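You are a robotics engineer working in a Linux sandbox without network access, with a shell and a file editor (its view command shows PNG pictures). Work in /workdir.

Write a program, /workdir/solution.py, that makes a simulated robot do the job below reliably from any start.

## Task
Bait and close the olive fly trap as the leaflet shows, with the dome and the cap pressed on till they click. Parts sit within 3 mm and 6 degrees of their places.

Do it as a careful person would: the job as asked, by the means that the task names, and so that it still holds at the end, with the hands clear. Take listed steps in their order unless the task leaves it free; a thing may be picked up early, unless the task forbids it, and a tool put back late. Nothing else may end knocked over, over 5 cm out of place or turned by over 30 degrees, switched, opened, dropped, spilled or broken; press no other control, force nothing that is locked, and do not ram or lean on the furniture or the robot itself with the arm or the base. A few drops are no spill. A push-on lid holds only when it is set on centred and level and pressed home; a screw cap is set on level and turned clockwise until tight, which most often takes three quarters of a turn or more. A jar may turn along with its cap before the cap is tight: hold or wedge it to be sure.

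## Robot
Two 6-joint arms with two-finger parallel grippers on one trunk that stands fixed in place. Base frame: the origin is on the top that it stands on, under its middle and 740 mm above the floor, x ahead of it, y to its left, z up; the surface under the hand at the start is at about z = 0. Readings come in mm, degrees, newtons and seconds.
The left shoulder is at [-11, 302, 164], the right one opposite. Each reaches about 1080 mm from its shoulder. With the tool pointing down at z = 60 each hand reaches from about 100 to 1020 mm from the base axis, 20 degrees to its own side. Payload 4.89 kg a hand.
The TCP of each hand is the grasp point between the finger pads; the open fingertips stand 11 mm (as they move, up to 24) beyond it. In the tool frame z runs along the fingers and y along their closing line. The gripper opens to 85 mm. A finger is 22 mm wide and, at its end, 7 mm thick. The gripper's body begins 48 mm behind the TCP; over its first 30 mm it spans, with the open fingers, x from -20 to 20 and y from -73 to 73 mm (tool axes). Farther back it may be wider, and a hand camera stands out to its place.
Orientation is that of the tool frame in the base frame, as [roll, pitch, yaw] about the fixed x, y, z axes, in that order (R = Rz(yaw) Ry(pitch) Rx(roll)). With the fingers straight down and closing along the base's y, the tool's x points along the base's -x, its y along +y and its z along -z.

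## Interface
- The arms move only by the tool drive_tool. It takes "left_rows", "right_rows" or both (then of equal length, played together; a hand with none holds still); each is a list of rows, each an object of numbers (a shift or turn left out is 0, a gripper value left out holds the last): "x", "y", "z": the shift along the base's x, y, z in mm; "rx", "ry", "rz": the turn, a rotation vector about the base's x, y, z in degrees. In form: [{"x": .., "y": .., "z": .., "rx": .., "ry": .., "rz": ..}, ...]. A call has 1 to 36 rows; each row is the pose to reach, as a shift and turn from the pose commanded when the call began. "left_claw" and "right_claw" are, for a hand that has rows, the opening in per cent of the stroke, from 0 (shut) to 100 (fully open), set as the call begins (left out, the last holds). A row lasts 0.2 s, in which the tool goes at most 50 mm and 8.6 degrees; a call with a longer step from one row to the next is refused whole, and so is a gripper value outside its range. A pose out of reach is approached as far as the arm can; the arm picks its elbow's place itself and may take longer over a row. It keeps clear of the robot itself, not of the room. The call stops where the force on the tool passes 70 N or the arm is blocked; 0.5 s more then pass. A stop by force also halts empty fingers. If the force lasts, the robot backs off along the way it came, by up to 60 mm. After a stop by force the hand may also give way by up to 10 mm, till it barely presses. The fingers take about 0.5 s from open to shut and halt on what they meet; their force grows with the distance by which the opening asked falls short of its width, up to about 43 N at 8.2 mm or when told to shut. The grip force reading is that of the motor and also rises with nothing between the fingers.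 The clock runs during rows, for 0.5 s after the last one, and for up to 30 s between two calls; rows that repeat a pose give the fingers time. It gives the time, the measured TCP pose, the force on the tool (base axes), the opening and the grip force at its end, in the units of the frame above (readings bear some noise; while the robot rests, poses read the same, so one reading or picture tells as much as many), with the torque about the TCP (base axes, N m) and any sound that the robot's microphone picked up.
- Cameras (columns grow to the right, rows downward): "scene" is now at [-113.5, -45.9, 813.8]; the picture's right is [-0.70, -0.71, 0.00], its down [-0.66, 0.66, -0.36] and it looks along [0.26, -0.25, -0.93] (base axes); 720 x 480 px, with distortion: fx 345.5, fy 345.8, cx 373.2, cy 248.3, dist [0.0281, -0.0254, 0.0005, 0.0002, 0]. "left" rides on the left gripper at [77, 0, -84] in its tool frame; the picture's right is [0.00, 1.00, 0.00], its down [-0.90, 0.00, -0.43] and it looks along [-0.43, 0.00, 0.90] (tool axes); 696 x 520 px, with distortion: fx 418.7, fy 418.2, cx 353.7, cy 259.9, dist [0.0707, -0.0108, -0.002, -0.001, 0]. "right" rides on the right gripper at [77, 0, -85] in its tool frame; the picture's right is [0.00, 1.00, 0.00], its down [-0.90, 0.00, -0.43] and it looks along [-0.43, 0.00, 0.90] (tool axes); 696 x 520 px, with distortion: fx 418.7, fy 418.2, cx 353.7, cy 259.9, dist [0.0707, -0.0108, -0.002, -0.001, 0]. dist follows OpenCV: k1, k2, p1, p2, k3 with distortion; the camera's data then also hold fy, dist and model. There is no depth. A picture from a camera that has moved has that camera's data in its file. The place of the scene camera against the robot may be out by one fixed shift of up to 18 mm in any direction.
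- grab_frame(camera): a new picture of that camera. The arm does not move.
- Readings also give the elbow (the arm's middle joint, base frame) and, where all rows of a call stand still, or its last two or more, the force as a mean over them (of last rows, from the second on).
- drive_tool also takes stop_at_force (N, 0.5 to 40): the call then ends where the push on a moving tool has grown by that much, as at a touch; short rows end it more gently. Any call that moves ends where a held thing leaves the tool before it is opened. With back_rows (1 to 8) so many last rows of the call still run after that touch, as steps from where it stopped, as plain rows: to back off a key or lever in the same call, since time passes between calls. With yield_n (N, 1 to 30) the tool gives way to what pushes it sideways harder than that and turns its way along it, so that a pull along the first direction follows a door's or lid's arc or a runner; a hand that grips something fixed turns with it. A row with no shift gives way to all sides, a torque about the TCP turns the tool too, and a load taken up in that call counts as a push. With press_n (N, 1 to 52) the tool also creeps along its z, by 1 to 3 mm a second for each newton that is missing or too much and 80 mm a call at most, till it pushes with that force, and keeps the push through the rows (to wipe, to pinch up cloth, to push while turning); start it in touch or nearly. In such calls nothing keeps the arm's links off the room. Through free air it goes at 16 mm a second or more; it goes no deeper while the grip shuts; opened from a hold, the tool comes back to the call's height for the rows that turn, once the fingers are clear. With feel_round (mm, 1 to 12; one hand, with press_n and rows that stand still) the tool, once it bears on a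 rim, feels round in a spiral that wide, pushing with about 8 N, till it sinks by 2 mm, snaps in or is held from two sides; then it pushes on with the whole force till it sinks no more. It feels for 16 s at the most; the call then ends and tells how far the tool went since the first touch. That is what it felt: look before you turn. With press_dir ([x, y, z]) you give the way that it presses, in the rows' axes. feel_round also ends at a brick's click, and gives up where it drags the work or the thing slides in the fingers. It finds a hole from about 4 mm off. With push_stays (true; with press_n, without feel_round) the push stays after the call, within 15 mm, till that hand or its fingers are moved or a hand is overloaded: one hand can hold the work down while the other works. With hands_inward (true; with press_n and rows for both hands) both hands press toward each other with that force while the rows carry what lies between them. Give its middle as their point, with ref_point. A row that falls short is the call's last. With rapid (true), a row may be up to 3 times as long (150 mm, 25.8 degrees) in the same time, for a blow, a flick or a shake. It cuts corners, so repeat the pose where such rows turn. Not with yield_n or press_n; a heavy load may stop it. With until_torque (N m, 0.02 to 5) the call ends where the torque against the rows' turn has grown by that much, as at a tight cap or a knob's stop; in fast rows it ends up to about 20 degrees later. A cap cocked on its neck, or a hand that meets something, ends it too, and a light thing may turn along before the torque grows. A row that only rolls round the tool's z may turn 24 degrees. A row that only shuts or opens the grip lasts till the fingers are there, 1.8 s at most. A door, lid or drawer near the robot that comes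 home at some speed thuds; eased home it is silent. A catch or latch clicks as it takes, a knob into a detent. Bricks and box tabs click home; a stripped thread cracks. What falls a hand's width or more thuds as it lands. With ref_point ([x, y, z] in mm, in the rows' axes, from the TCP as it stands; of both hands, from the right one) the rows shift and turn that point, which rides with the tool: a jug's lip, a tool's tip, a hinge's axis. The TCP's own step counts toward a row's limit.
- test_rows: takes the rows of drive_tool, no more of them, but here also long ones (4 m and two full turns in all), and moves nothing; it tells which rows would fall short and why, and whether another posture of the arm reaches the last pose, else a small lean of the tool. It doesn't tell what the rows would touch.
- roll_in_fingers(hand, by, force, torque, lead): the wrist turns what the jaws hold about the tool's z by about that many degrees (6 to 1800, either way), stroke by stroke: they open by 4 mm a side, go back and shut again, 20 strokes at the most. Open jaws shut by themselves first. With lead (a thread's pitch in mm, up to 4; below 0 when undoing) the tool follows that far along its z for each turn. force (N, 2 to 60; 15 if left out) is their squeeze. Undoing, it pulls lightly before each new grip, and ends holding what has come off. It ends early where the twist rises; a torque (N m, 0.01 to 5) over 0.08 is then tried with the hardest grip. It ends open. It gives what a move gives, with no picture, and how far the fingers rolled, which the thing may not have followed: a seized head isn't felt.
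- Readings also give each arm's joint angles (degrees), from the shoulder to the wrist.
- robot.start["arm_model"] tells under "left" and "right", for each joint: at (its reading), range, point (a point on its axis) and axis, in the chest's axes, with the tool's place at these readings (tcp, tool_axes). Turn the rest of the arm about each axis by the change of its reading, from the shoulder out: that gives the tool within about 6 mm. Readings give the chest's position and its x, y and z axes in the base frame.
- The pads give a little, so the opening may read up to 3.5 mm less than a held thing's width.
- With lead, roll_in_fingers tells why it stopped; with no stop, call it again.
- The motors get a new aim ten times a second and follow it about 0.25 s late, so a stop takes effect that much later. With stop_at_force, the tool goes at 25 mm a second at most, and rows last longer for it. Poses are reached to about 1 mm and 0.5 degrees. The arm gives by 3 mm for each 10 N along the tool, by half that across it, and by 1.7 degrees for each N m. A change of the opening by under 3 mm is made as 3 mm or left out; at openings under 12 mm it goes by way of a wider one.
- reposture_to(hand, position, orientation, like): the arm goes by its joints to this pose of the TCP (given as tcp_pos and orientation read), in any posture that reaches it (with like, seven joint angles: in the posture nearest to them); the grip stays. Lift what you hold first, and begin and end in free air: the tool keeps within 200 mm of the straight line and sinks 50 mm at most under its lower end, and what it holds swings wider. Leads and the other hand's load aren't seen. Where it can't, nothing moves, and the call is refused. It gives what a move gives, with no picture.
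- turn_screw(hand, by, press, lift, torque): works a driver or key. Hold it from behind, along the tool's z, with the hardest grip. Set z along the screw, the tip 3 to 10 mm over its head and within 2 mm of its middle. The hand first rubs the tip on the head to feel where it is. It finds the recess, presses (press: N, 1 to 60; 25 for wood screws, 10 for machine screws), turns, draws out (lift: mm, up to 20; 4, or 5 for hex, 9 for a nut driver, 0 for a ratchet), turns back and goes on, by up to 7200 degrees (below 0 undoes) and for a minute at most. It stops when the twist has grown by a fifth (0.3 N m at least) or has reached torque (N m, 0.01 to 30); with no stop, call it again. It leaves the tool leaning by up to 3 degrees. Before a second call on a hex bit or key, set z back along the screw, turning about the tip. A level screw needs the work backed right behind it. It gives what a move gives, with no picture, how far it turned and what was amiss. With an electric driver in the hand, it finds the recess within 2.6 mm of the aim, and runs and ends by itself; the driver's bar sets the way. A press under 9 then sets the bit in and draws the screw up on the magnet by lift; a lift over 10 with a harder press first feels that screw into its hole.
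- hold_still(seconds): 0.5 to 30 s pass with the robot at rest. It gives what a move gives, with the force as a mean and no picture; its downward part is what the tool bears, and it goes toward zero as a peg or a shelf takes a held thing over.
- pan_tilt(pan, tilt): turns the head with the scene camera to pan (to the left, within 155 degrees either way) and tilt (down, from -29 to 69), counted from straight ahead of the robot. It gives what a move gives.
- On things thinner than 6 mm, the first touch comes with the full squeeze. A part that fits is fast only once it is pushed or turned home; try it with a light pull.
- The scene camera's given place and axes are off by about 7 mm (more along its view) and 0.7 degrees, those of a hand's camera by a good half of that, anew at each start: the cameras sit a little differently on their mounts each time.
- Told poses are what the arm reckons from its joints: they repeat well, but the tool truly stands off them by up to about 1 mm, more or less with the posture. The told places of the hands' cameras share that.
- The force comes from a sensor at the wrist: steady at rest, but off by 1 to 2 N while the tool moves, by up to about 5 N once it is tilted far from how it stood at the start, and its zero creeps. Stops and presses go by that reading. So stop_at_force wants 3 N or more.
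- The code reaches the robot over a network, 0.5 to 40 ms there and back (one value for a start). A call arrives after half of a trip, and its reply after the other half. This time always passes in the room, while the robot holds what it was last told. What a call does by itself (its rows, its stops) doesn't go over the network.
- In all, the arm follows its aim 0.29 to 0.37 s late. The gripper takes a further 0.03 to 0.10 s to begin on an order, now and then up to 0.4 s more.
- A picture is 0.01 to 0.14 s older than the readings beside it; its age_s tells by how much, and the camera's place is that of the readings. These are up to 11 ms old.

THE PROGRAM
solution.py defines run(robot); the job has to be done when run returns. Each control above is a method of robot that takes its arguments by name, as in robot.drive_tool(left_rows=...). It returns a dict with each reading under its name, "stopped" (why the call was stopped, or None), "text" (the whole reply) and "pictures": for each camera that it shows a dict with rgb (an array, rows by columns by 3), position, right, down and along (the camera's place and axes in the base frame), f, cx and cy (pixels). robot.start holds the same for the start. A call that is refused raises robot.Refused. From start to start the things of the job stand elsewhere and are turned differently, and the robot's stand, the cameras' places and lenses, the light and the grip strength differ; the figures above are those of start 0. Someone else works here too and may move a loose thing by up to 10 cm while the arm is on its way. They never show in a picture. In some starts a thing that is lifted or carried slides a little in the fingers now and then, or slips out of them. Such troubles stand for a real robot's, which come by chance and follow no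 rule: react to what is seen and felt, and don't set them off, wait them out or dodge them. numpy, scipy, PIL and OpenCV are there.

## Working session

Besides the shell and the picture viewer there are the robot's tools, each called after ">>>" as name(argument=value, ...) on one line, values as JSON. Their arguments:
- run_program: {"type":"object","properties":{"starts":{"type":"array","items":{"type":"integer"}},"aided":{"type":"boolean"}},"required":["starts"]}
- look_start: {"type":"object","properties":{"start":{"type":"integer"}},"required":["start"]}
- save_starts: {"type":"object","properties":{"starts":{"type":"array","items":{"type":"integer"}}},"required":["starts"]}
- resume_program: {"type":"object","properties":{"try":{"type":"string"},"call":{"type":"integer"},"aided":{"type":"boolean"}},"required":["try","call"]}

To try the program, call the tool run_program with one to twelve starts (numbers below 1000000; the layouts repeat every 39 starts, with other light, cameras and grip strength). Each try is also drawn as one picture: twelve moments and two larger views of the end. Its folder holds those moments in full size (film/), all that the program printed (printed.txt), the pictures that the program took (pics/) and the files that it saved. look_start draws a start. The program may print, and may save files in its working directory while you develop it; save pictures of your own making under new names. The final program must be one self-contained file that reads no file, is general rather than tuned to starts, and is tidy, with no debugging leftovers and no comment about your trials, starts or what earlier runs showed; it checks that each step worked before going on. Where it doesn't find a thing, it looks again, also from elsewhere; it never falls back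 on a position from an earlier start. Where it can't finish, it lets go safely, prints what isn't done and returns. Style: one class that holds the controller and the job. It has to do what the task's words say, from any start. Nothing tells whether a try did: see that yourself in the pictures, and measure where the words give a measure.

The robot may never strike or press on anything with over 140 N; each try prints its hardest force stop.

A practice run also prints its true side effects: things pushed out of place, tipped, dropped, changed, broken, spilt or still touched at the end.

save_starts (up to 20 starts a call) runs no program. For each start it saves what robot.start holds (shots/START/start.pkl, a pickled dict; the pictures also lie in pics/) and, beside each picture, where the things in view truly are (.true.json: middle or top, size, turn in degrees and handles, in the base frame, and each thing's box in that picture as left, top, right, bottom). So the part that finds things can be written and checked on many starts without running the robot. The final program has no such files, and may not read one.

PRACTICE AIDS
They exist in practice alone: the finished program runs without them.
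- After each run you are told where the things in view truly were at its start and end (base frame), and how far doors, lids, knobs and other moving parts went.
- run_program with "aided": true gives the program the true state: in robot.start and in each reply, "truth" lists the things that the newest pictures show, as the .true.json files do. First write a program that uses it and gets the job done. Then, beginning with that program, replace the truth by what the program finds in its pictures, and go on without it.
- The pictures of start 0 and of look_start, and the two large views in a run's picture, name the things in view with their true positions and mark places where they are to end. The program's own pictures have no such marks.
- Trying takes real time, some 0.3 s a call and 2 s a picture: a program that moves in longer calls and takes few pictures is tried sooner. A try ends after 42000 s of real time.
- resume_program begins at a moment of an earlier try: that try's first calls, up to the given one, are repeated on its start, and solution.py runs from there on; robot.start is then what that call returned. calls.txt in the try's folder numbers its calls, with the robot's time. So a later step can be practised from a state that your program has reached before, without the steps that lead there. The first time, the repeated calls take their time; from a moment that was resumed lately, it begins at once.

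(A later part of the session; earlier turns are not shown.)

View /workdir/dev/m0.jpg

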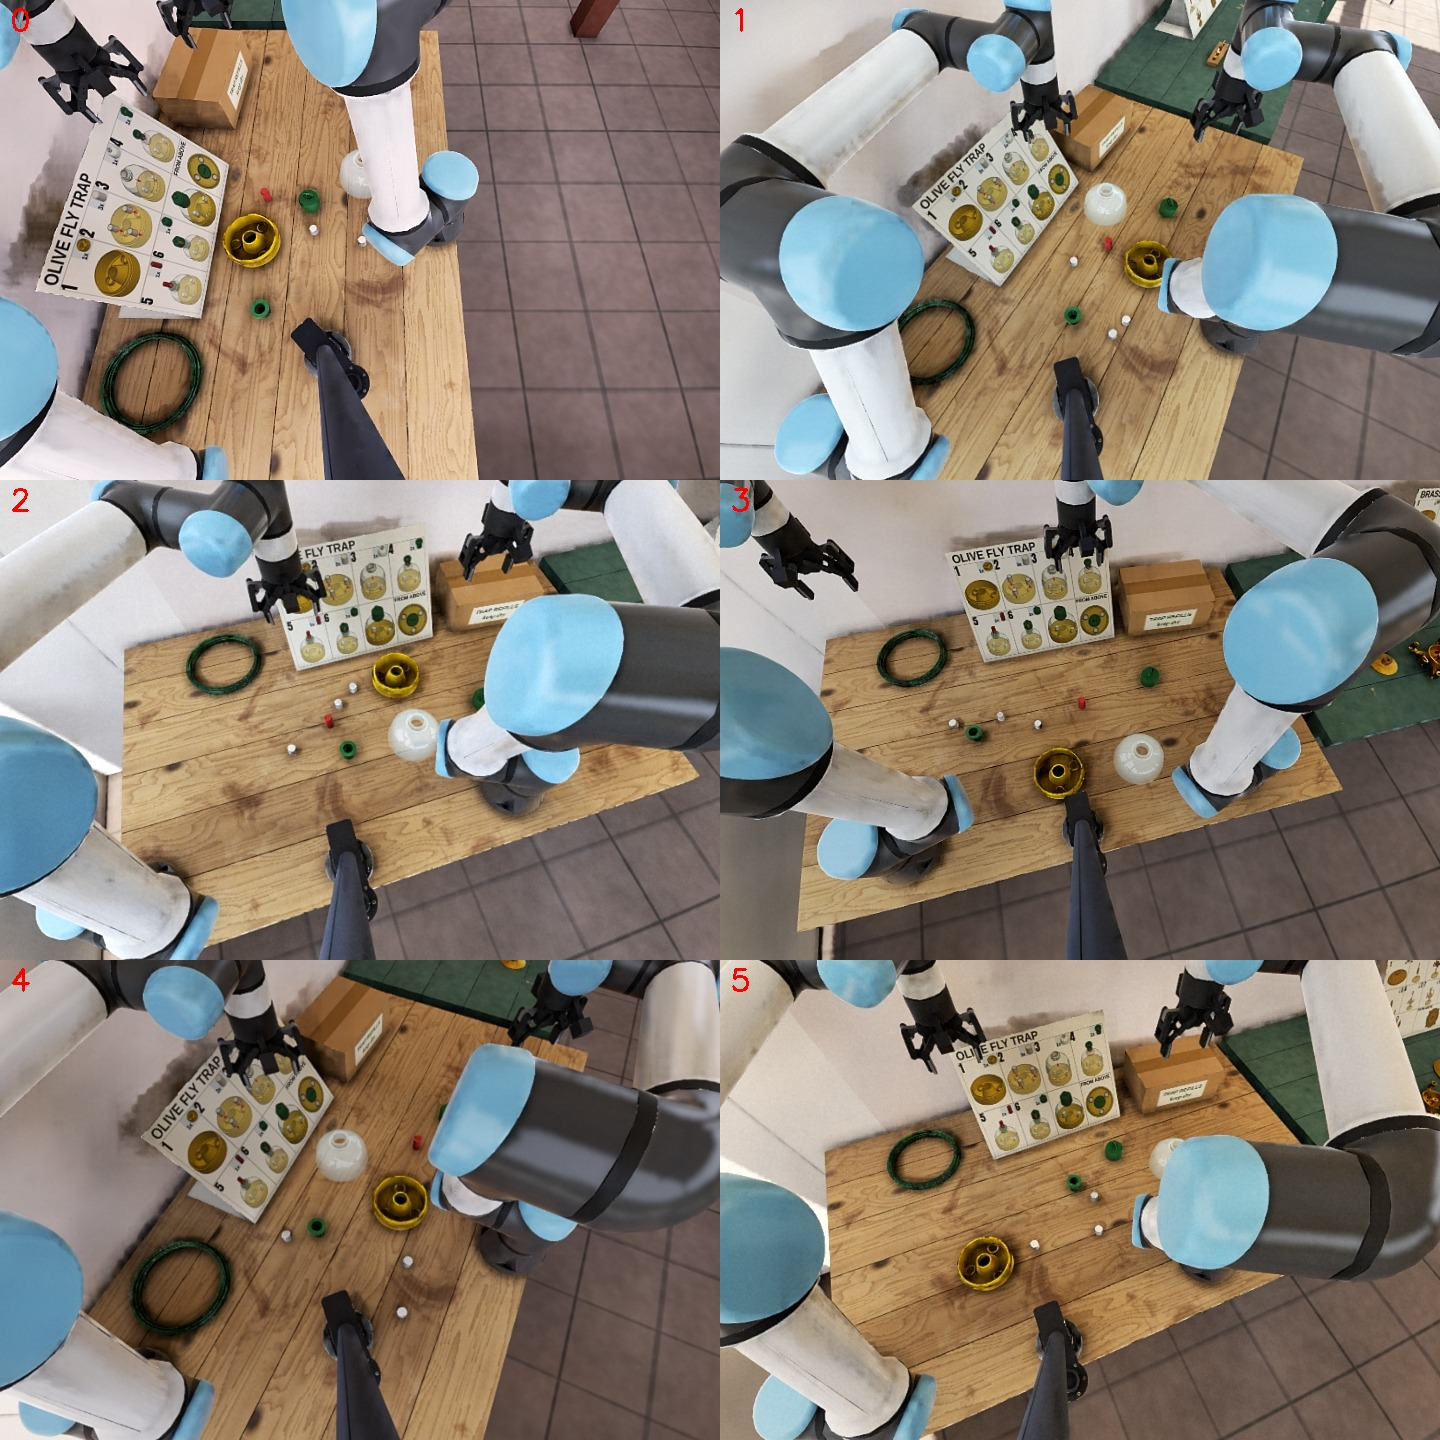

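View /workdir/dev/m6.jpg

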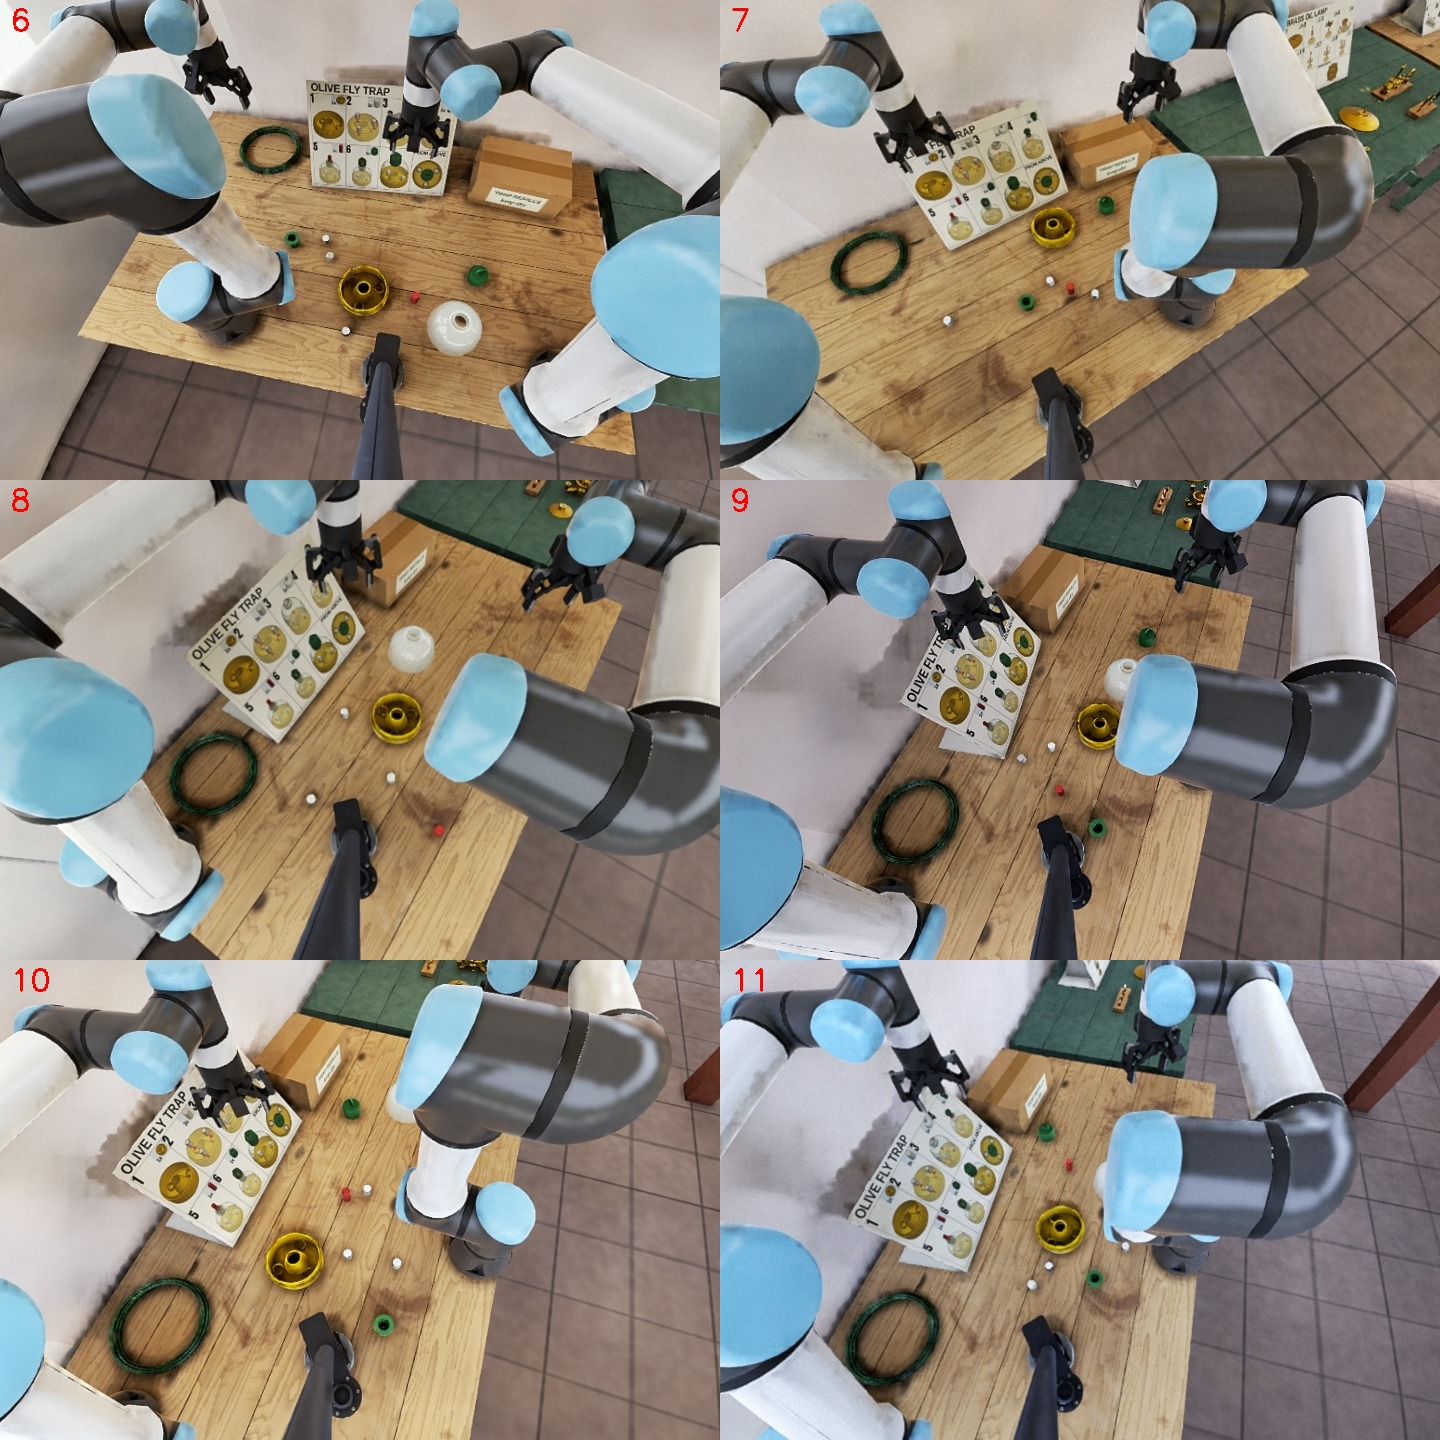

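```bash
cd /workdir; python3 -c "import matplotlib; print(matplotlib.__version__)"; python3 -c "import mujoco" ; python3 -c "import torch"; cat > dev/plot.py <<'E'
import json,pickle,cv2,numpy as np
col={'bait tablet':(150,150,150),'clear trap dome':(200,200,100),'fly trap bowl':(0,200,220),'hanger cap':(0,100,0),'lure basket':(0,220,0),'scent lure':(0,0,255)}
tiles=[]
sc=0.17
for s in range(40):
    d=pickle.load(open(f'shots/{s}/start.pkl','rb'))
    th={}
    for c in ['scene','left','right']:
        for t in json.load(open(f'shots/{s}/pics/000_{c}.true.json'))['things']:
            th[(t['name'],tuple(t['centre']))]=t
    im=np.full((190,280,3),255,np.uint8)
    P=lambda x,y:(int(140-y*sc),int(160-x*sc))
    for t in th.values():
        x,y,_=t['centre']
        if t['name'] in col: cv2.circle(im,P(x,y),max(2,int(t['size'][0]/2*sc)),col[t['name']],-1)
        else:
            b=cv2.boxPoints(((x,y),(t['size'][0],t['size'][1]),t['yaw']))
            cv2.polylines(im,[np.array([P(*p) for p in b])],True,(0,0,0))
    for y in (420,-420): cv2.circle(im,P(60,y),int(75*sc),(255,0,0),1)
    cv2.circle(im,P(0,0),3,(255,0,0),1)
    for h in ('left','right'): cv2.drawMarker(im,P(*d[h+'_tcp_pos'][:2]),(255,0,255),0,8)
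    cv2.putText(im,str(s),(3,15),0,.5,(0,0,0))
    cv2.rectangle(im,(0,0),(279,189),(0,0,0))
    tiles.append(im)
cv2.imwrite('dev/layouts.png',np.vstack([np.hstack(tiles[i:i+5]) for i in range(0,40,5)]))
E
python3 dev/plot.py; grep '^[0-9]' dev/tab.txt | cut -c1-150
```

```text
0 L [560.0, -37.3, 316.8] [180.0, 0.0, 180.0] R [653.4, -281.7, 272.7] [-179.9, 0.1, 180.0] [-44.7, 68.8] [-113.5  -45.9  813.8]
1 L [554.1, -89.6, 277.0] [180.0, 0.0, 180.0] R [424.5, -463.9, 297.2] [-180.0, 0.0, -180.0] [-16.7, 60.2] [-83.9 -22.8 824.7]
2 L [474.4, -25.6, 281.4] [180.0, 0.1, -180.0] R [462.9, -462.0, 289.2] [-180.0, 0.1, 179.8] [-16.7, 61.9] [-86.5 -22.1 822.3]
3 L [568.8, 403.2, 332.9] [180.0, 0.0, 179.9] R [546.4, -127.9, 305.3] [179.9, 0.1, 179.9] [-13.8, 66.9] [-93.3 -16.4 816. ]
4 L [474.0, -25.6, 279.5] [180.0, 0.0, 180.0] R [381.2, -562.4, 260.4] [-179.9, 0.0, 180.0] [-20.9, 64.9] [-92.8 -25.6 818.4]
5 L [561.1, 2.1, 339.7] [-180.0, 0.0, 180.0] R [411.8, -457.4, 350.9] [-180.0, 0.0, 180.0] [-21.5, 62.7] [-89.7 -27.7 821.2]
6 L [532.1, 499.9, 272.3] [-180.0, 0.0, 179.9] R [474.6, 17.9, 257.3] [-180.0, 0.0, -180.0] [11.3, 63.4] [-87.1  14.6 820.4]
7 L [561.1, 7.6, 320.5] [180.0, 0.0, -180.0] R [441.9, -495.2, 329.2] [180.0, 0.0, 179.9] [-30.4, 59.8] [-91.  -40.5 825.1]
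8 L [466.0, -91.3, 298.6] [-180.0, 0.1, -179.9] R [358.0, -505.1, 260.1] [180.0, 0.1, -179.9] [-12.8, 65.8] [-91.2 -15.6 817.3]
9 L [474.3, -21.2, 270.6] [-180.0, 0.0, -180.0] R [374.0, -514.7, 316.9] [180.0, 0.0, 180.0] [-24.5, 64.1] [-93.3 -30.4 819.5]
10 L [472.2, -44.3, 260.8] [180.0, 0.0, -180.0] R [435.9, -625.4, 249.3] [-179.9, -0.1, -179.9] [-26.9, 62.9] [-92.9 -34.  821. ]
11 L [558.7, -50.0, 308.7] [-180.0, 0.0, 180.0] R [410.8, -510.4, 294.6] [180.0, -0.1, 179.8] [-31.0, 60.8] [-92.7 -40.3 823.8]
12 L [539.3, 563.8, 275.5] [-180.0, 0.0, -180.0] R [385.4, 48.4, 351.4] [-180.0, 0.0, 179.9] [9.4, 65.4] [-89.8  11.6 817.7]
13 L [474.6, -4.3, 325.8] [-179.9, 0.0, 180.0] R [458.8, -649.7, 272.3] [179.9, 0.0, -179.9] [-21.0, 63.6] [-90.9 -26.6 820. ]
14 L [388.3, -7.6, 350.3] [-180.0, -0.1, 179.9] R [453.5, -643.2, 289.1] [180.0, 0.0, 180.0] [-27.9, 63.8] [-94.8 -34.6 819.8]
15 L [465.7, -90.3, 309.4] [180.0, 0.0, -180.0] R [378.1, -510.0, 268.9] [-180.0, 0.0, 180.0] [-29.5, 62.6] [-94.2 -37.3 821.3]
16 L [387.5, -30.7, 337.6] [180.0, 0.0, 180.0] R [422.8, -515.8, 352.9] [-179.9, 0.1, -180.0] [-28.5, 60.9] [-91.1 -37.4 823.7]
17 L [386.4, 450.4, 273.1] [-180.0, 0.0, 179.9] R [474.8, 1.7, 339.4] [-180.0, 0.0, 179.9] [20.6, 62.7] [-89.3  26.6 821.2]
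18 L [474.5, -20.1, 298.8] [180.0, 0.0, 180.0] R [432.1, -535.3, 303.1] [-179.8, -0.1, -179.8] [-30.1, 62.2] [-93.9 -38.2 822. ]
19 L [386.7, -36.1, 331.2] [180.0, 0.0, 180.0] R [397.3, -453.7, 257.8] [-180.0, 0.0, 179.9] [-37.4, 62.0] [-99.1 -46.5 822.2]
20 L [386.7, -32.8, 338.1] [-180.0, -0.1, -180.0] R [383.5, -453.8, 262.4] [180.0, 0.0, 180.0] [-22.5, 60.9] [-87.7 -30.  823.6]
21 L [388.3, -13.6, 354.9] [180.0, 0.0, -179.9] R [440.2, -612.6, 302.1] [180.0, -0.1, -179.9] [-23.7, 63.1] [-91.4 -30.1 820.7]
22 L [465.7, -93.0, 297.2] [-179.9, 0.0, -179.9] R [487.8, -574.0, 340.6] [180.0, 0.0, 180.0] [-10.9, 65.0] [-89.5 -13.6 818.3]
23 L [383.9, -58.2, 298.5] [-180.0, -0.1, 180.0] R [523.8, -590.8, 324.2] [179.9, 0.0, 180.0] [-18.7, 63.8] [-90.1 -23.7 819.8]
24 L [383.9, -59.0, 314.8] [180.0, 0.0, -180.0] R [445.3, -567.6, 345.7] [-179.9, 0.1, 180.0] [-49.0, 50.7] [-99.  -70.1 838.9]
25 L [384.1, -56.8, 333.4] [-180.0, 0.0, 180.0] R [553.0, -575.9, 291.1] [-180.0, 0.0, -180.0] [-23.6, 63.3] [-91.7 -29.8 820.4]
26 L [382.8, -63.1, 291.7] [180.0, 0.0, 179.9] R [653.4, -282.0, 271.7] [-180.0, 0.0, -180.0] [-40.3, 57.9] [-96.7 -53.6 828. ]
27 L [471.5, -53.7, 253.6] [180.0, 0.0, -180.0] R [382.2, -521.8, 355.7] [180.0, 0.0, -180.0] [-23.4, 66.7] [-96.8 -27.4 816.2]
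28 L [469.5, -68.3, 257.1] [-180.0, 0.0, 180.0] R [382.6, -553.7, 309.5] [-179.9, 0.0, 180.0] [-29.4, 61.8] [-93.  -37.9 822.5]
29 L [471.6, -54.7, 260.7] [-180.0, 0.0, -180.0] R [500.9, -598.5, 345.1] [-179.9, 0.0, 180.0] [-20.4, 58.6] [-83.2 -28.5 826.8]
30 L [466.4, -87.0, 267.2] [180.0, 0.0, -180.0] R [311.6, -783.8, 341.8] [-179.9, 0.1, -179.9] [-44.8, 61.0] [-104.5  -55.1  823.5]
31 L [560.1, -29.9, 311.8] [180.0, 0.0, -180.0] R [402.8, -620.4, 334.6] [180.0, -0.2, 180.0] [-41.6, 68.8] [-111.1  -43.5  813.8]
32 L [387.4, -31.7, 341.2] [-180.0, 0.0, -180.0] R [482.4, -647.4, 333.7] [-179.9, 0.1, 180.0] [-29.5, 62.7] [-94.4 -37.1 821.2]
33 L [466.1, -89.7, 254.9] [180.0, 0.0, -180.0] R [407.6, -457.3, 282.3] [-179.9, 0.1, -180.0] [-29.1, 62.9] [-94.4 -36.6 820.9]
34 L [560.7, -16.6, 303.2] [-180.0, 0.1, 179.9] R [653.4, -281.9, 271.8] [180.0, 0.0, -180.0] [-18.7, 63.2] [-89.3 -24.  820.6]
35 L [467.2, -84.2, 343.4] [-180.0, 0.0, 180.0] R [371.7, -531.8, 279.6] [-180.0, 0.0, -180.0] [-24.4, 59.9] [-87.2 -33.  825.1]
36 L [470.1, -62.7, 289.2] [180.0, 0.0, 179.9] R [653.4, -282.3, 272.4] [-180.0, 0.1, -180.0] [-45.1, 61.3] [-105.2  -55.1  823.1]
37 L [601.9, 493.1, 280.6] [180.0, 0.0, 180.0] R [560.5, -23.2, 329.2] [180.0, 0.0, -180.0] [-5.2, 64.1] [-87.1  -6.5 819.4]
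38 L [381.4, -74.2, 356.9] [180.0, -0.1, 180.0] R [161.6, -802.7, 336.6] [179.9, 0.0, 179.9] [-26.2, 62.7] [-92.3 -33.3 821.3]
39 L [386.0, -43.3, 302.3] [-180.0, 0.0, 180.0] R [654.0, -282.4, 272.4] [-180.0, 0.1, 180.0] [-27.5, 64.1] [-95.  -33.8 819.4]Traceback (most recent call last):
  File "<string>", line 1, in <module>
    import matplotlib; print(matplotlib.__version__)
    ^^^^^^^^^^^^^^^^^
ModuleNotFoundError: No module named 'matplotlib'
Traceback (most recent call last):
  File "<string>", line 1, in <module>
    import torch
ModuleNotFoundError: No module named 'torch'
```

View /workdir/dev/layouts.png

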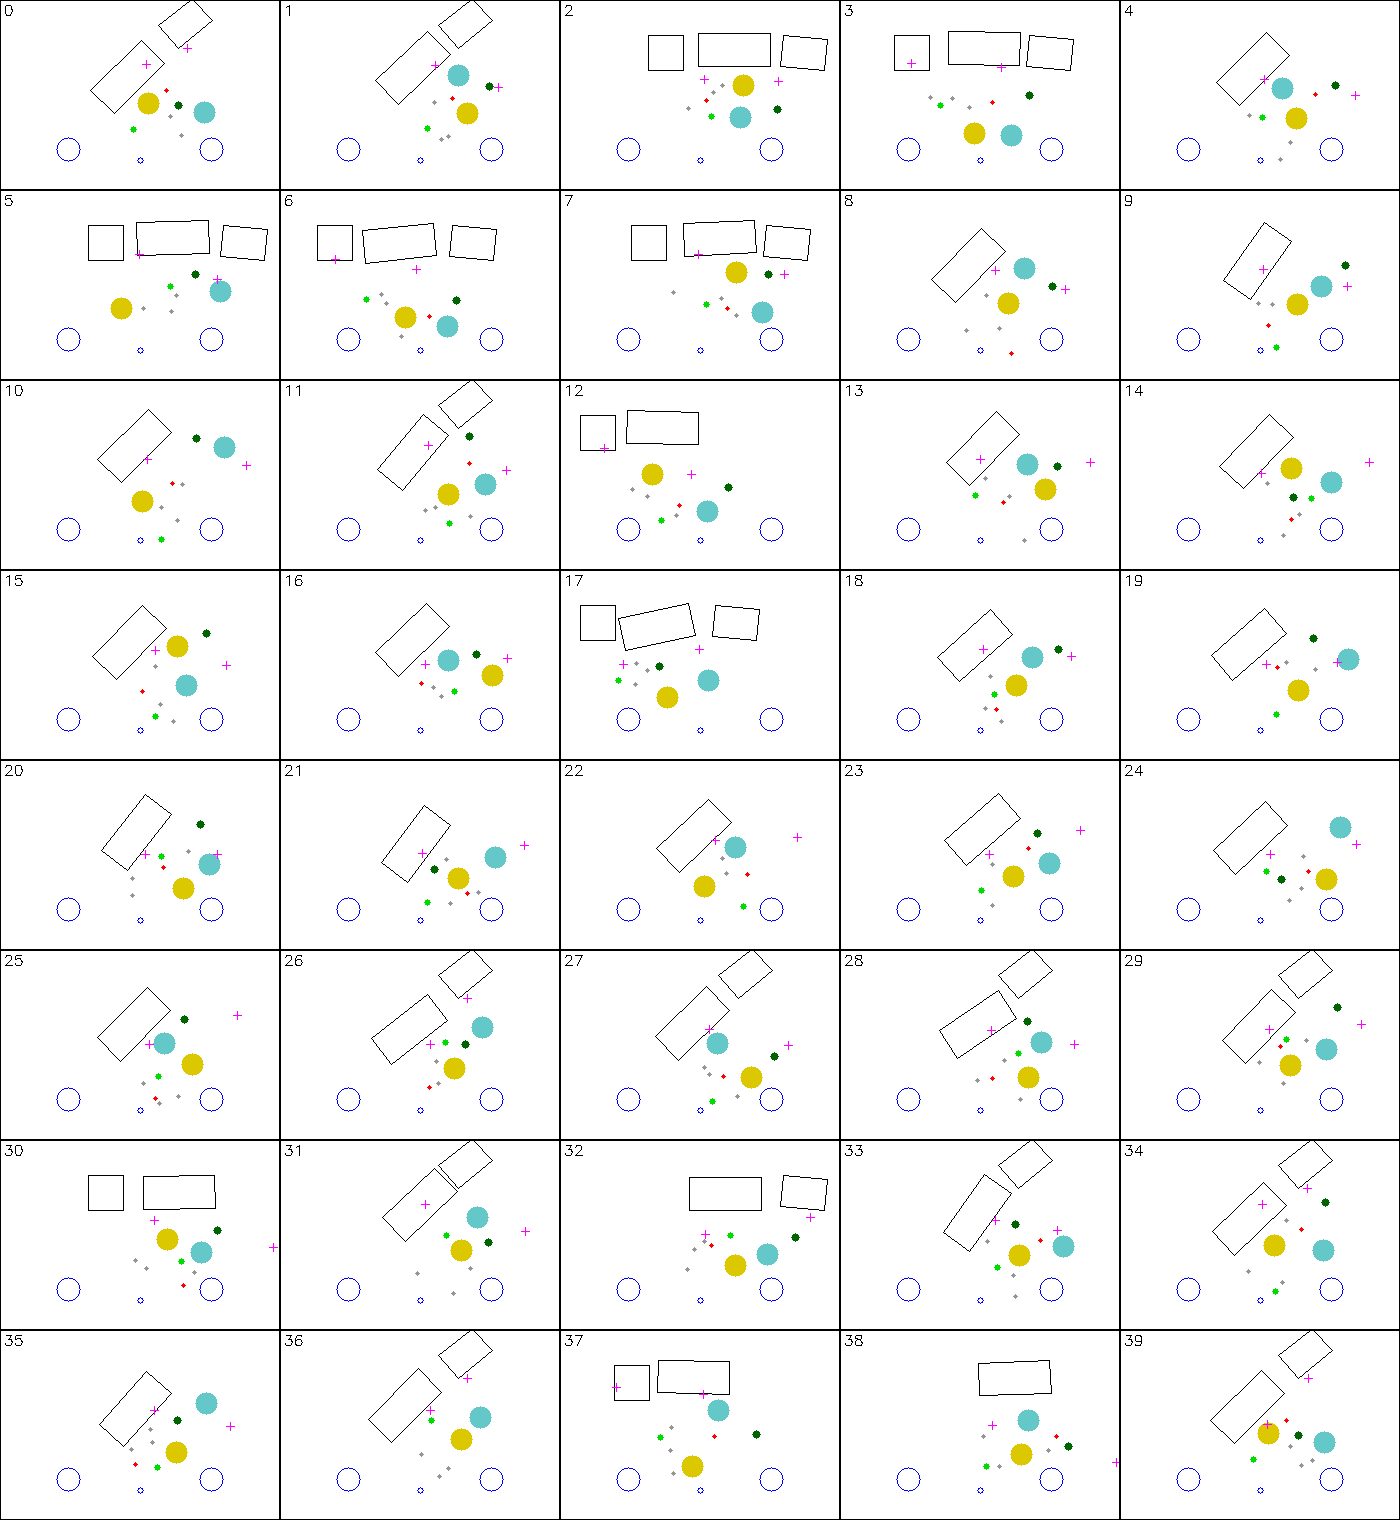

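```bash
cd /workdir; cat > dev/base.py <<'E'
import numpy as np, pickle, json
from scipy.spatial.transform import Rotation as Rot
DOWN=np.diag([-1.,1,-1])
def Rz(a): return Rot.from_euler('z',a,degrees=True).as_matrix()
def Ry(a): return Rot.from_euler('y',a,degrees=True).as_matrix()
def Rx(a): return Rot.from_euler('x',a,degrees=True).as_matrix()
class X:
    def __init__(s,robot):
        s.r=robot; s.last=robot.start; s.n=0; s.log=[]
        s.cmd={h:s.pose(h) for h in ('left','right')}
        s.truth={}
        s.note(robot.start)
    def note(s,r):
        for t in (r.get('truth') or []):
            s.truth.setdefault(t['name'],[])
            L=s.truth[t['name']]
            L[:]=[u for u in L if np.linalg.norm(np.subtract(u['centre'],t['centre']))>5]+[t]
    def pose(s,h):
        return np.array(s.last[h+'_tcp_pos'],float),Rot.from_euler('xyz',s.last[h+'_orientation'],degrees=True).as_matrix()
    def move(s,h,p=None,R=None,step=45,claw=None,hold=0,verbose=True,**kw):
        p0,R0=s.cmd[h]
        p=p0 if p is None else np.array(p,float); R=R0 if R is None else R
        rv=Rot.from_matrix(R@R0.T).as_rotvec(degrees=True); d=p-p0
        n=max(1,int(np.ceil(max(np.linalg.norm(d)/step,np.linalg.norm(rv)/8))))
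        rows=[dict(zip(('x','y','z','rx','ry','rz'),map(float,np.r_[d,rv]*min(1,(i+1)/n)))) for i in range(n+hold)]
        a={h+'_rows':rows}
        if claw is not None: a[h+'_claw']=claw
        r=s.r.drive_tool(**a,**kw); s.last=r; s.note(r)
        s.cmd[h]=(p,R)
        q,Q=s.pose(h)
        if r['stopped'] or np.linalg.norm(q-p)>5: s.cmd[h]=(q,Q)
        if verbose: print('move',h,p.round(1),'->',q,r[h+'_orientation'],'F',r[h+'_ft_force'],'open',r[h+'_opening'],r[h+'_finger_force'],'J',r[h+'_joint angles'],'stop',r['stopped'],'t',r['time'],'pics',list(r.get('pictures') or []))
        return r
    def grab(s,c,tag=''):
        r=s.r.grab_frame(camera=c); s.note(r)
        s.log.append(dict(tag=tag,cam=c,pic=r['pictures'][c],state={k:v for k,v in s.last.items() if k!='pictures'},truth=r.get('truth')))
        return r
    def dump(s):
        pickle.dump(s.log,open('log.pkl','wb'))
E
cat > dev/e1.py <<'E'
def run(robot):
    x=X(robot)
    print(robot.start.get('truth'))
    h='right'
    r=x.move(h,[420,-24,300]); print(r['text']); print(r.keys())
    r=x.move(h,[420,-24,230],Ry(-40)@DOWN)
    r=x.grab(h,'leaflet'); print(r['text'], r.keys())
    for y in (-130,-24,80):
        for z in (250,150):
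            x.move(h,[520+(z-150)*.36,y,z],Ry(-40)@DOWN); x.grab(h,'leaflet')
    x.move(h,[420,-24,300],DOWN)
    for name in ('hanger cap','scent lure','fly trap bowl','clear trap dome'):
        c=np.array(x.truth[name][0]['centre']); top=x.truth[name][0]['foot_top_z'][1]
        x.move(h,[c[0],c[1],200]); x.move(h,[c[0],c[1],top+40]); x.grab(h,name)
        x.move(h,[c[0],c[1],200])
    x.dump()
E
cat dev/base.py dev/e1.py > solution.py
```

```text
(no output)
```

>>> run_program(starts=[3], aided=true)

```text
start 3: the program ran to its end; ended at 31 s after 32 calls; force stops 0; side effects: none; picture: runs/004_start3/film.png
truly, at the start (base frame, mm): fly trap bowl middle [153.0, 30.0, 22.0], turned -101.0 degrees; bait tablet middle [359.0, 159.0, 11.0], turned -39.0 degrees; bait tablet middle [308.0, 60.0, 11.0], turned 122.0 degrees; bait tablet middle [368.0, 291.0, 11.0], turned -122.0 degrees; lure basket middle [318.0, 232.0, 19.0], turned 44.0 degrees; scent lure middle [340.0, -74.0, 22.0], turned 109.0 degrees; clear trap dome middle [142.0, -185.0, 48.0], turned 105.0 degrees; hanger cap middle [379.0, -292.0, 29.0], turned -53.0 degrees; leaflet middle [656.0, -24.0, 133.0], turned -91.0 degrees; coil of garden wire middle [630.0, 400.0, 10.0], turned -90.0 degrees; taped carton of refills middle [630.0, -410.0, 55.0], turned -95.0 degrees
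truly, at the end (base frame, mm): fly trap bowl middle [153.0, 30.0, 22.0], turned -101.0 degrees; bait tablet middle [359.0, 159.0, 11.0], turned -39.0 degrees; bait tablet middle [308.0, 60.0, 11.0], turned 122.0 degrees; bait tablet middle [368.0, 291.0, 11.0], turned -122.0 degrees; lure basket middle [318.0, 232.0, 19.0], turned 44.0 degrees; scent lure middle [340.0, -74.0, 22.0], turned 109.0 degrees; clear trap dome middle [142.0, -185.0, 48.0], turned 105.0 degrees; hanger cap middle [379.0, -292.0, 29.0], turned -53.0 degrees; coil of garden wire middle [630.0, 400.0, 10.0], turned -90.0 degrees
520.  80. 150.] -> [520.   80.  150.2] [-179.7, 40.1, -179.9] F [-0.3, -1.3, 0.8] open 85.3 0.1 J [45.5, 26.6, 0.0, 104.8, 161.8, 117.6, 37.9] stop None t 11.8 pics []
move right [420. -24. 300.] -> [419.5 -23.7 299.8] [180.0, 0.1, -179.8] F [0.3, 0.1, -0.6] open 85.3 0.1 J [33.3, 3.9, 0.0, 92.9, 96.8, 90.1, 33.1] stop None t 13.7 pics []
move right [ 379. -292.  200.] -> [ 378.5 -291.6  199.8] [179.9, 0.0, -179.8] F [-0.6, 0.5, 0.0] open 85.3 0.2 J [-1.1, -21.8, 0.0, 129.1, 107.3, 89.9, -1.3] stop None t 15.8 pics []
move right [ 379. -292.   98.] -> [ 378.9 -291.5   98.2] [-179.9, -0.1, -179.8] F [0.0, 0.2, 0.2] open 85.3 0.0 J [-0.9, -12.8, 0.0, 140.2, 127.2, 90.1, -1.1] stop None t 17.1 pics []
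move right [ 379. -292.  200.] -> [ 379.2 -291.9  200. ] [-179.9, 0.0, -179.8] F [-0.5, 0.0, -0.5] open 85.3 0.1 J [-0.9, -21.8, 0.0, 129.1, 107.3, 90.1, -1.2] stop None t 18.4 pics []
move right [340. -74. 200.] -> [339.2 -73.9 200.3] [-179.6, 0.0, -179.8] F [-0.1, -0.1, 0.0] open 85.3 0.1 J [33.7, -5.3, 0.0, 116.9, 111.4, 90.3, 33.5] stop None t 20.1 pics []
move right [340. -74.  84.] -> [340.  -74.4  84.6] [-179.8, -0.1, -179.8] F [0.2, 0.8, 0.9] open 85.3 0.0 J [33.5, 4.4, 0.0, 127.4, 131.6, 90.1, 33.3] stop None t 21.3 pics []
move right [340. -74. 200.] -> [340.1 -74.  200.1] [-179.9, 0.0, -179.8] F [0.1, 0.1, -0.4] open 85.3 0.0 J [33.6, -5.3, 0.0, 117.0, 111.7, 90.1, 33.3] stop None t 22.7 pics []
move right [153.  30. 200.] -> [152.4  30.5 200.1] [-179.7, 0.2, -179.8] F [0.7, 0.1, 0.0] open 85.3 0.0 J [61.6, -3.1, 0.0, 114.9, 111.7, 90.3, 61.4] stop None t 24.4 pics []
move right [153.  30.  83.] -> [152.6  30.3  83.3] [-179.8, -0.1, -179.8] F [-0.3, 0.2, 0.1] open 85.3 0.1 J [61.4, 6.5, 0.0, 125.2, 131.4, 90.0, 61.2] stop None t 25.6 pics []
move right [153.  30. 200.] -> [152.5  29.5 200.9] [180.0, 0.0, -179.8] F [0.4, 0.3, -0.7] open 85.3 0.1 J [61.4, -3.3, 0.0, 115.1, 111.8, 90.0, 61.2] stop None t 26.9 pics []
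move right [ 142. -185.  200.] -> [ 142.3 -184.5  199.9] [179.8, 0.0, -179.8] F [-0.3, 0.3, 0.0] open 85.3 0.0 J [38.1, -41.2, 0.0, 137.4, 96.2, 89.8, 37.9] stop None t 28.6 pics []
move right [ 142. -185.  135.] -> [ 141.7 -185.   135.4] [-179.8, -0.1, -179.8] F [0.4, 0.1, 0.2] open 85.3 0.1 J [38.4, -38.1, 0.0, 146.0, 107.7, 90.1, 38.1] stop None t 29.7 pics []
move right [ 142. -185.  200.] -> [ 141.4 -185.2  200.1] [180.0, 0.0, -179.8] F [0.1, 0.2, 0.0] open 85.3 0.1 J [38.3, -41.2, 0.0, 137.3, 96.1, 90.1, 38.1] stop None t 30.9 pics []
```

```bash
cd /workdir; ls -R runs/004_start3; head -c 3500 runs/004_start3/printed.txt; cat runs/004_start3/calls.txt | head -5
```

```text
runs/004_start3:
calls.txt
film
film.png
log.pkl
pics
printed.txt
solution.py

runs/004_start3/film:
00_0s.png
01_6s.png
02_6s.png
03_12s.png
04_12s.png
05_17s.png
06_17s.png
07_23s.png
08_23s.png
09_29s.png
10_29s.png
11_31s.png

runs/004_start3/pics:
000_left.json
000_left.png
000_right.json
000_right.png
000_scene.json
000_scene.png
003_right.json
003_right.png
005_right.json
005_right.png
008_right.json
008_right.png
010_right.json
010_right.png
012_right.json
012_right.png
014_right.json
014_right.png
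017_right.json
017_right.png
022_right.json
022_right.png
026_right.json
026_right.png
031_right.json
031_right.png
036_right.json
036_right.png
[{'name': 'fly trap bowl', 'centre': [153.0, 30.0, 22.0], 'size': [133.0, 131.0, 43.0], 'yaw': -101.0, 'tilt': 0, 'foot_top_z': [0.0, 43.0]}, {'name': 'bait tablet', 'centre': [359.0, 159.0, 11.0], 'size': [20.0, 20.0, 22.0], 'yaw': -39.0, 'tilt': 0, 'foot_top_z': [0.0, 22.0]}, {'name': 'bait tablet', 'centre': [308.0, 60.0, 11.0], 'size': [20.0, 20.0, 22.0], 'yaw': 122.0, 'tilt': 0, 'foot_top_z': [0.0, 22.0]}, {'name': 'bait tablet', 'centre': [368.0, 291.0, 11.0], 'size': [20.0, 20.0, 22.0], 'yaw': -122.0, 'tilt': 0, 'foot_top_z': [0.0, 22.0]}, {'name': 'lure basket', 'centre': [318.0, 232.0, 19.0], 'size': [42.0, 42.0, 38.0], 'yaw': 44.0, 'tilt': 0, 'foot_top_z': [0.0, 38.0]}, {'name': 'scent lure', 'centre': [340.0, -74.0, 22.0], 'size': [20.0, 20.0, 44.0], 'yaw': 109.0, 'tilt': 0, 'foot_top_z': [0.0, 44.0]}, {'name': 'clear trap dome', 'centre': [142.0, -185.0, 48.0], 'size': [134.0, 133.0, 95.0], 'yaw': 105.0, 'tilt': 0, 'foot_top_z': [0.0, 95.0]}, {'name': 'hanger cap', 'centre': [379.0, -292.0, 29.0], 'size': [53.0, 53.0, 58.0], 'yaw': -53.0, 'tilt': 0, 'foot_top_z': [0.0, 58.0]}, {'name': 'leaflet', 'centre': [656.0, -24.0, 133.0], 'size': [420.0, 193.0, 265.0], 'yaw': -91.0, 'tilt': 0, 'foot_top_z': [0.0, 265.0]}, {'name': 'coil of garden wire', 'centre': [630.0, 400.0, 10.0], 'size': [208.0, 208.0, 20.0], 'yaw': -90.0, 'tilt': 0, 'foot_top_z': [0.0, 20.0]}, {'name': 'taped carton of refills', 'centre': [630.0, -410.0, 55.0], 'size': [260.0, 180.0, 110.0], 'yaw': -95.0, 'tilt': 0, 'foot_top_z': [0.0, 110.0]}]
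move right [420. -24. 300.] -> [419.5 -23.6 300.2] [-179.9, 0.2, 179.9] F [0.1, -0.2, 0.2] open 85.3 0.1 J [33.4, 3.8, 0.0, 92.9, 96.9, 90.2, 33.5] stop None t 1.5 pics []
time: 1.5
left_tcp_pos: [568.6, 403.4, 332.8]
left_orientation: [180.0, 0.0, 179.9]
left_ft_force: [0.0, 0.0, 0.0]
left_torque: [0.0, -0.01, -0.01]
left_opening: 85.3
left_finger_force: 0.0
left_joint angles: [-13.4, -0.1, 0.0, 92.1, 92.0, 90.0, -13.4]
left_elbow: [61.0, 413.1, 589.0]
right_tcp_pos: [419.5, -23.6, 300.2]
right_orientation: [-179.9, 0.2, 179.9]
right_ft_force: [0.1, -0.2, 0.2]
right_torque: [0.01, 0.03, -0.01]
right_opening: 85.3
right_finger_force: 0.1
right_joint angles: [33.4, 3.8, 0.0, 92.9, 96.9, 90.2, 33.5]
right_elbow: [80.0, -398.0, 587.9]
right joints allow a turn about the tool's z of: [140.0, -200.0]
chest position: [0.0, 0.0, 164.0]
chest axes: [[1.0, 0.0, 0.0], [0.0, 1.0, 0.0], [0.0, 0.0, 1.0]]
head pan, tilt: [-13.8, 66.9]
dict_keys(['stopped', 'text', 'time', 'left_tcp_pos', 'left_orientation', 'left_ft_force', 'left_torque', 'left_opening', 'left_finger_force', 'left_joint angles', 'left_elbow', 'right_tcp_pos', 'right_orientation', 'right_ft_force', 'right_torque', 'right_opening', 'right_finger_force', 'right_joint angles', 'right_elbow', "right joints allow a turn about the tool's z of", 'chest position', 'chest axes', 'head pan, tilt', 'truth', 'pictures'])
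move right [420. -24. 230.] -> [419.6 -23.8 230.8] [-179.8, 40.1, -179.9] F [-0.2, -1.3, 1.2] open 85.3 0.1 J [45.3, 2.3, 0.0, 122.4, 155.2, 117.4, 37.7] stop None t 3.2 pics []
taken dict_keys(['stopped', 'text', 'taken', 'truth', 'pictures'])
move right [ 556. -130.  250.] -> [ 556.  -130.   250.4] [-179.8, 39.9, -179.9] F [0.0, -0.9, 1.0] open 85.3 0.0 J [23.1, 2.6, 0.0, 120.4, 160.6, 104.7, 18.0] stop None t 4.7 pics []
move right [ 520. -130.  150.] -> [ 520.  -129.6  150.4] [-179.7, 40.1, -179.9] F [-0.2, -0.6, 0.5] open 85.3 0.0 J [25.2, 10.3, 0.0, 131.3, 171 1.5 s drive_tool
2 3.2 s drive_tool
3 3.2 s grab_frame
4 4.7 s drive_tool
5 4.8 s grab_frame
```

View /workdir/runs/004_start3/film.png

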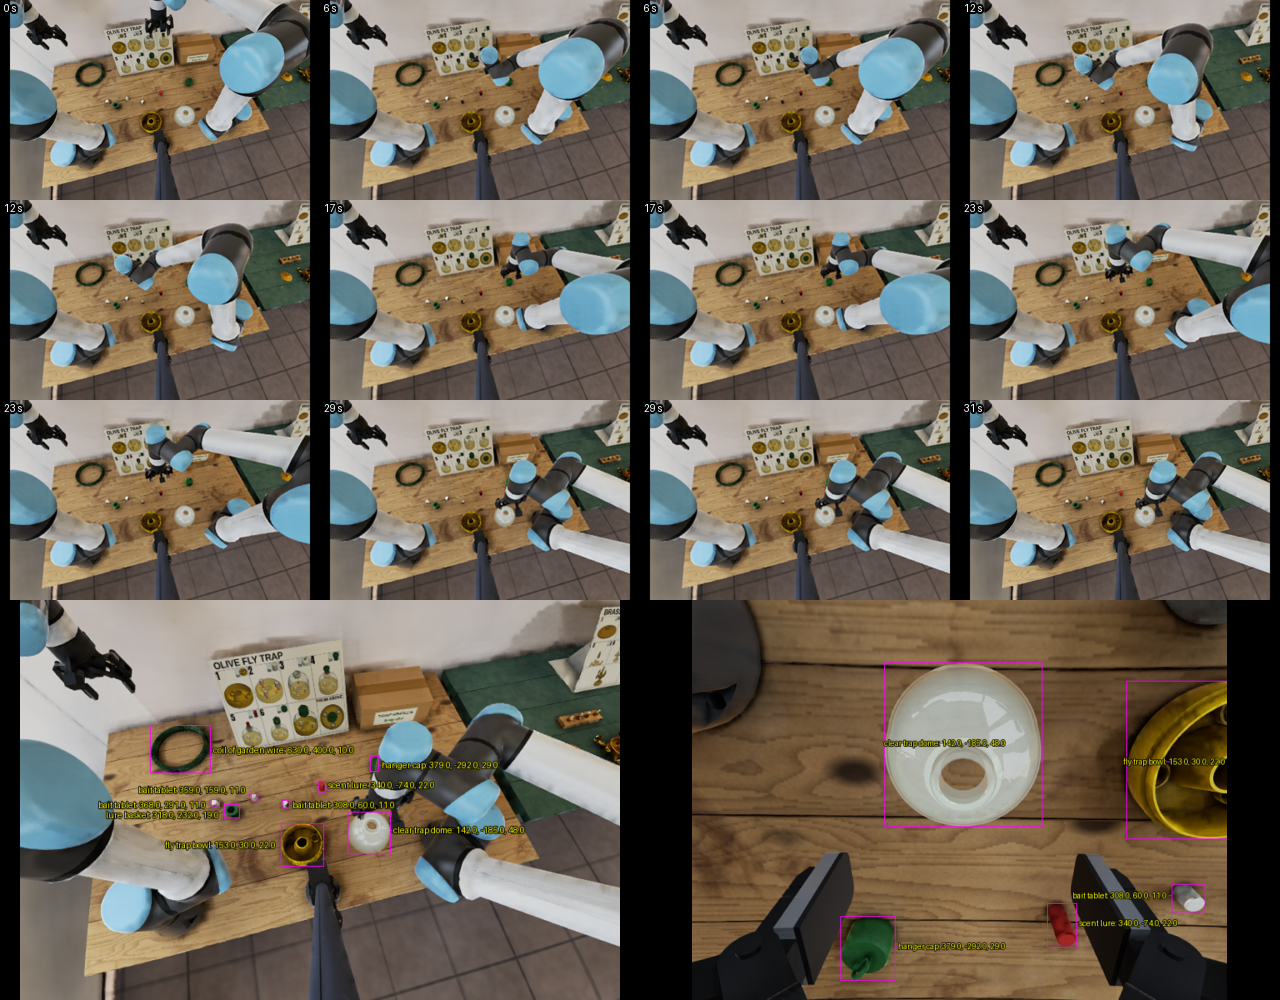

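```bash
cd /workdir; cat > dev/sheet.py <<'E'
import sys,cv2,numpy as np,pickle
# sheet.py run idx,idx,.. cols [rot] [scale]
L=pickle.load(open(sys.argv[1]+'/log.pkl','rb'))
idx=[int(i) for i in sys.argv[2].split(',')] if sys.argv[2]!='all' else range(len(L))
cols=int(sys.argv[3]); rot=len(sys.argv)>4 and sys.argv[4]=='1'; sc=float(sys.argv[5]) if len(sys.argv)>5 else 1
ims=[]
for i in idx:
    im=L[i]['pic']['rgb'][:,:,::-1]
    if rot: im=im[::-1,::-1]
    im=cv2.resize(np.ascontiguousarray(im),(int(696*sc),int(520*sc)),interpolation=cv2.INTER_AREA if sc<1 else cv2.INTER_CUBIC)
    cv2.putText(im,f"{i} {L[i]['tag']}",(5,20),0,.6,(255,0,255),2); ims.append(im)
while len(ims)%cols: ims.append(ims[0]*0)
cv2.imwrite('dev/sheet.jpg',np.vstack([np.hstack(ims[i:i+cols]) for i in range(0,len(ims),cols)]),[1,93])
E
python3 dev/sheet.py runs/004_start3 5,3,1,6,4,2 3 1 0.9; cp dev/sheet.jpg dev/s1.jpg;  python3 dev/sheet.py runs/004_start3 7,8,9,10 2 0; cp dev/sheet.jpg dev/s2.jpg; python3 dev/sheet.py runs/004_start3 0 1 1 2
```

```text
(no output)
```

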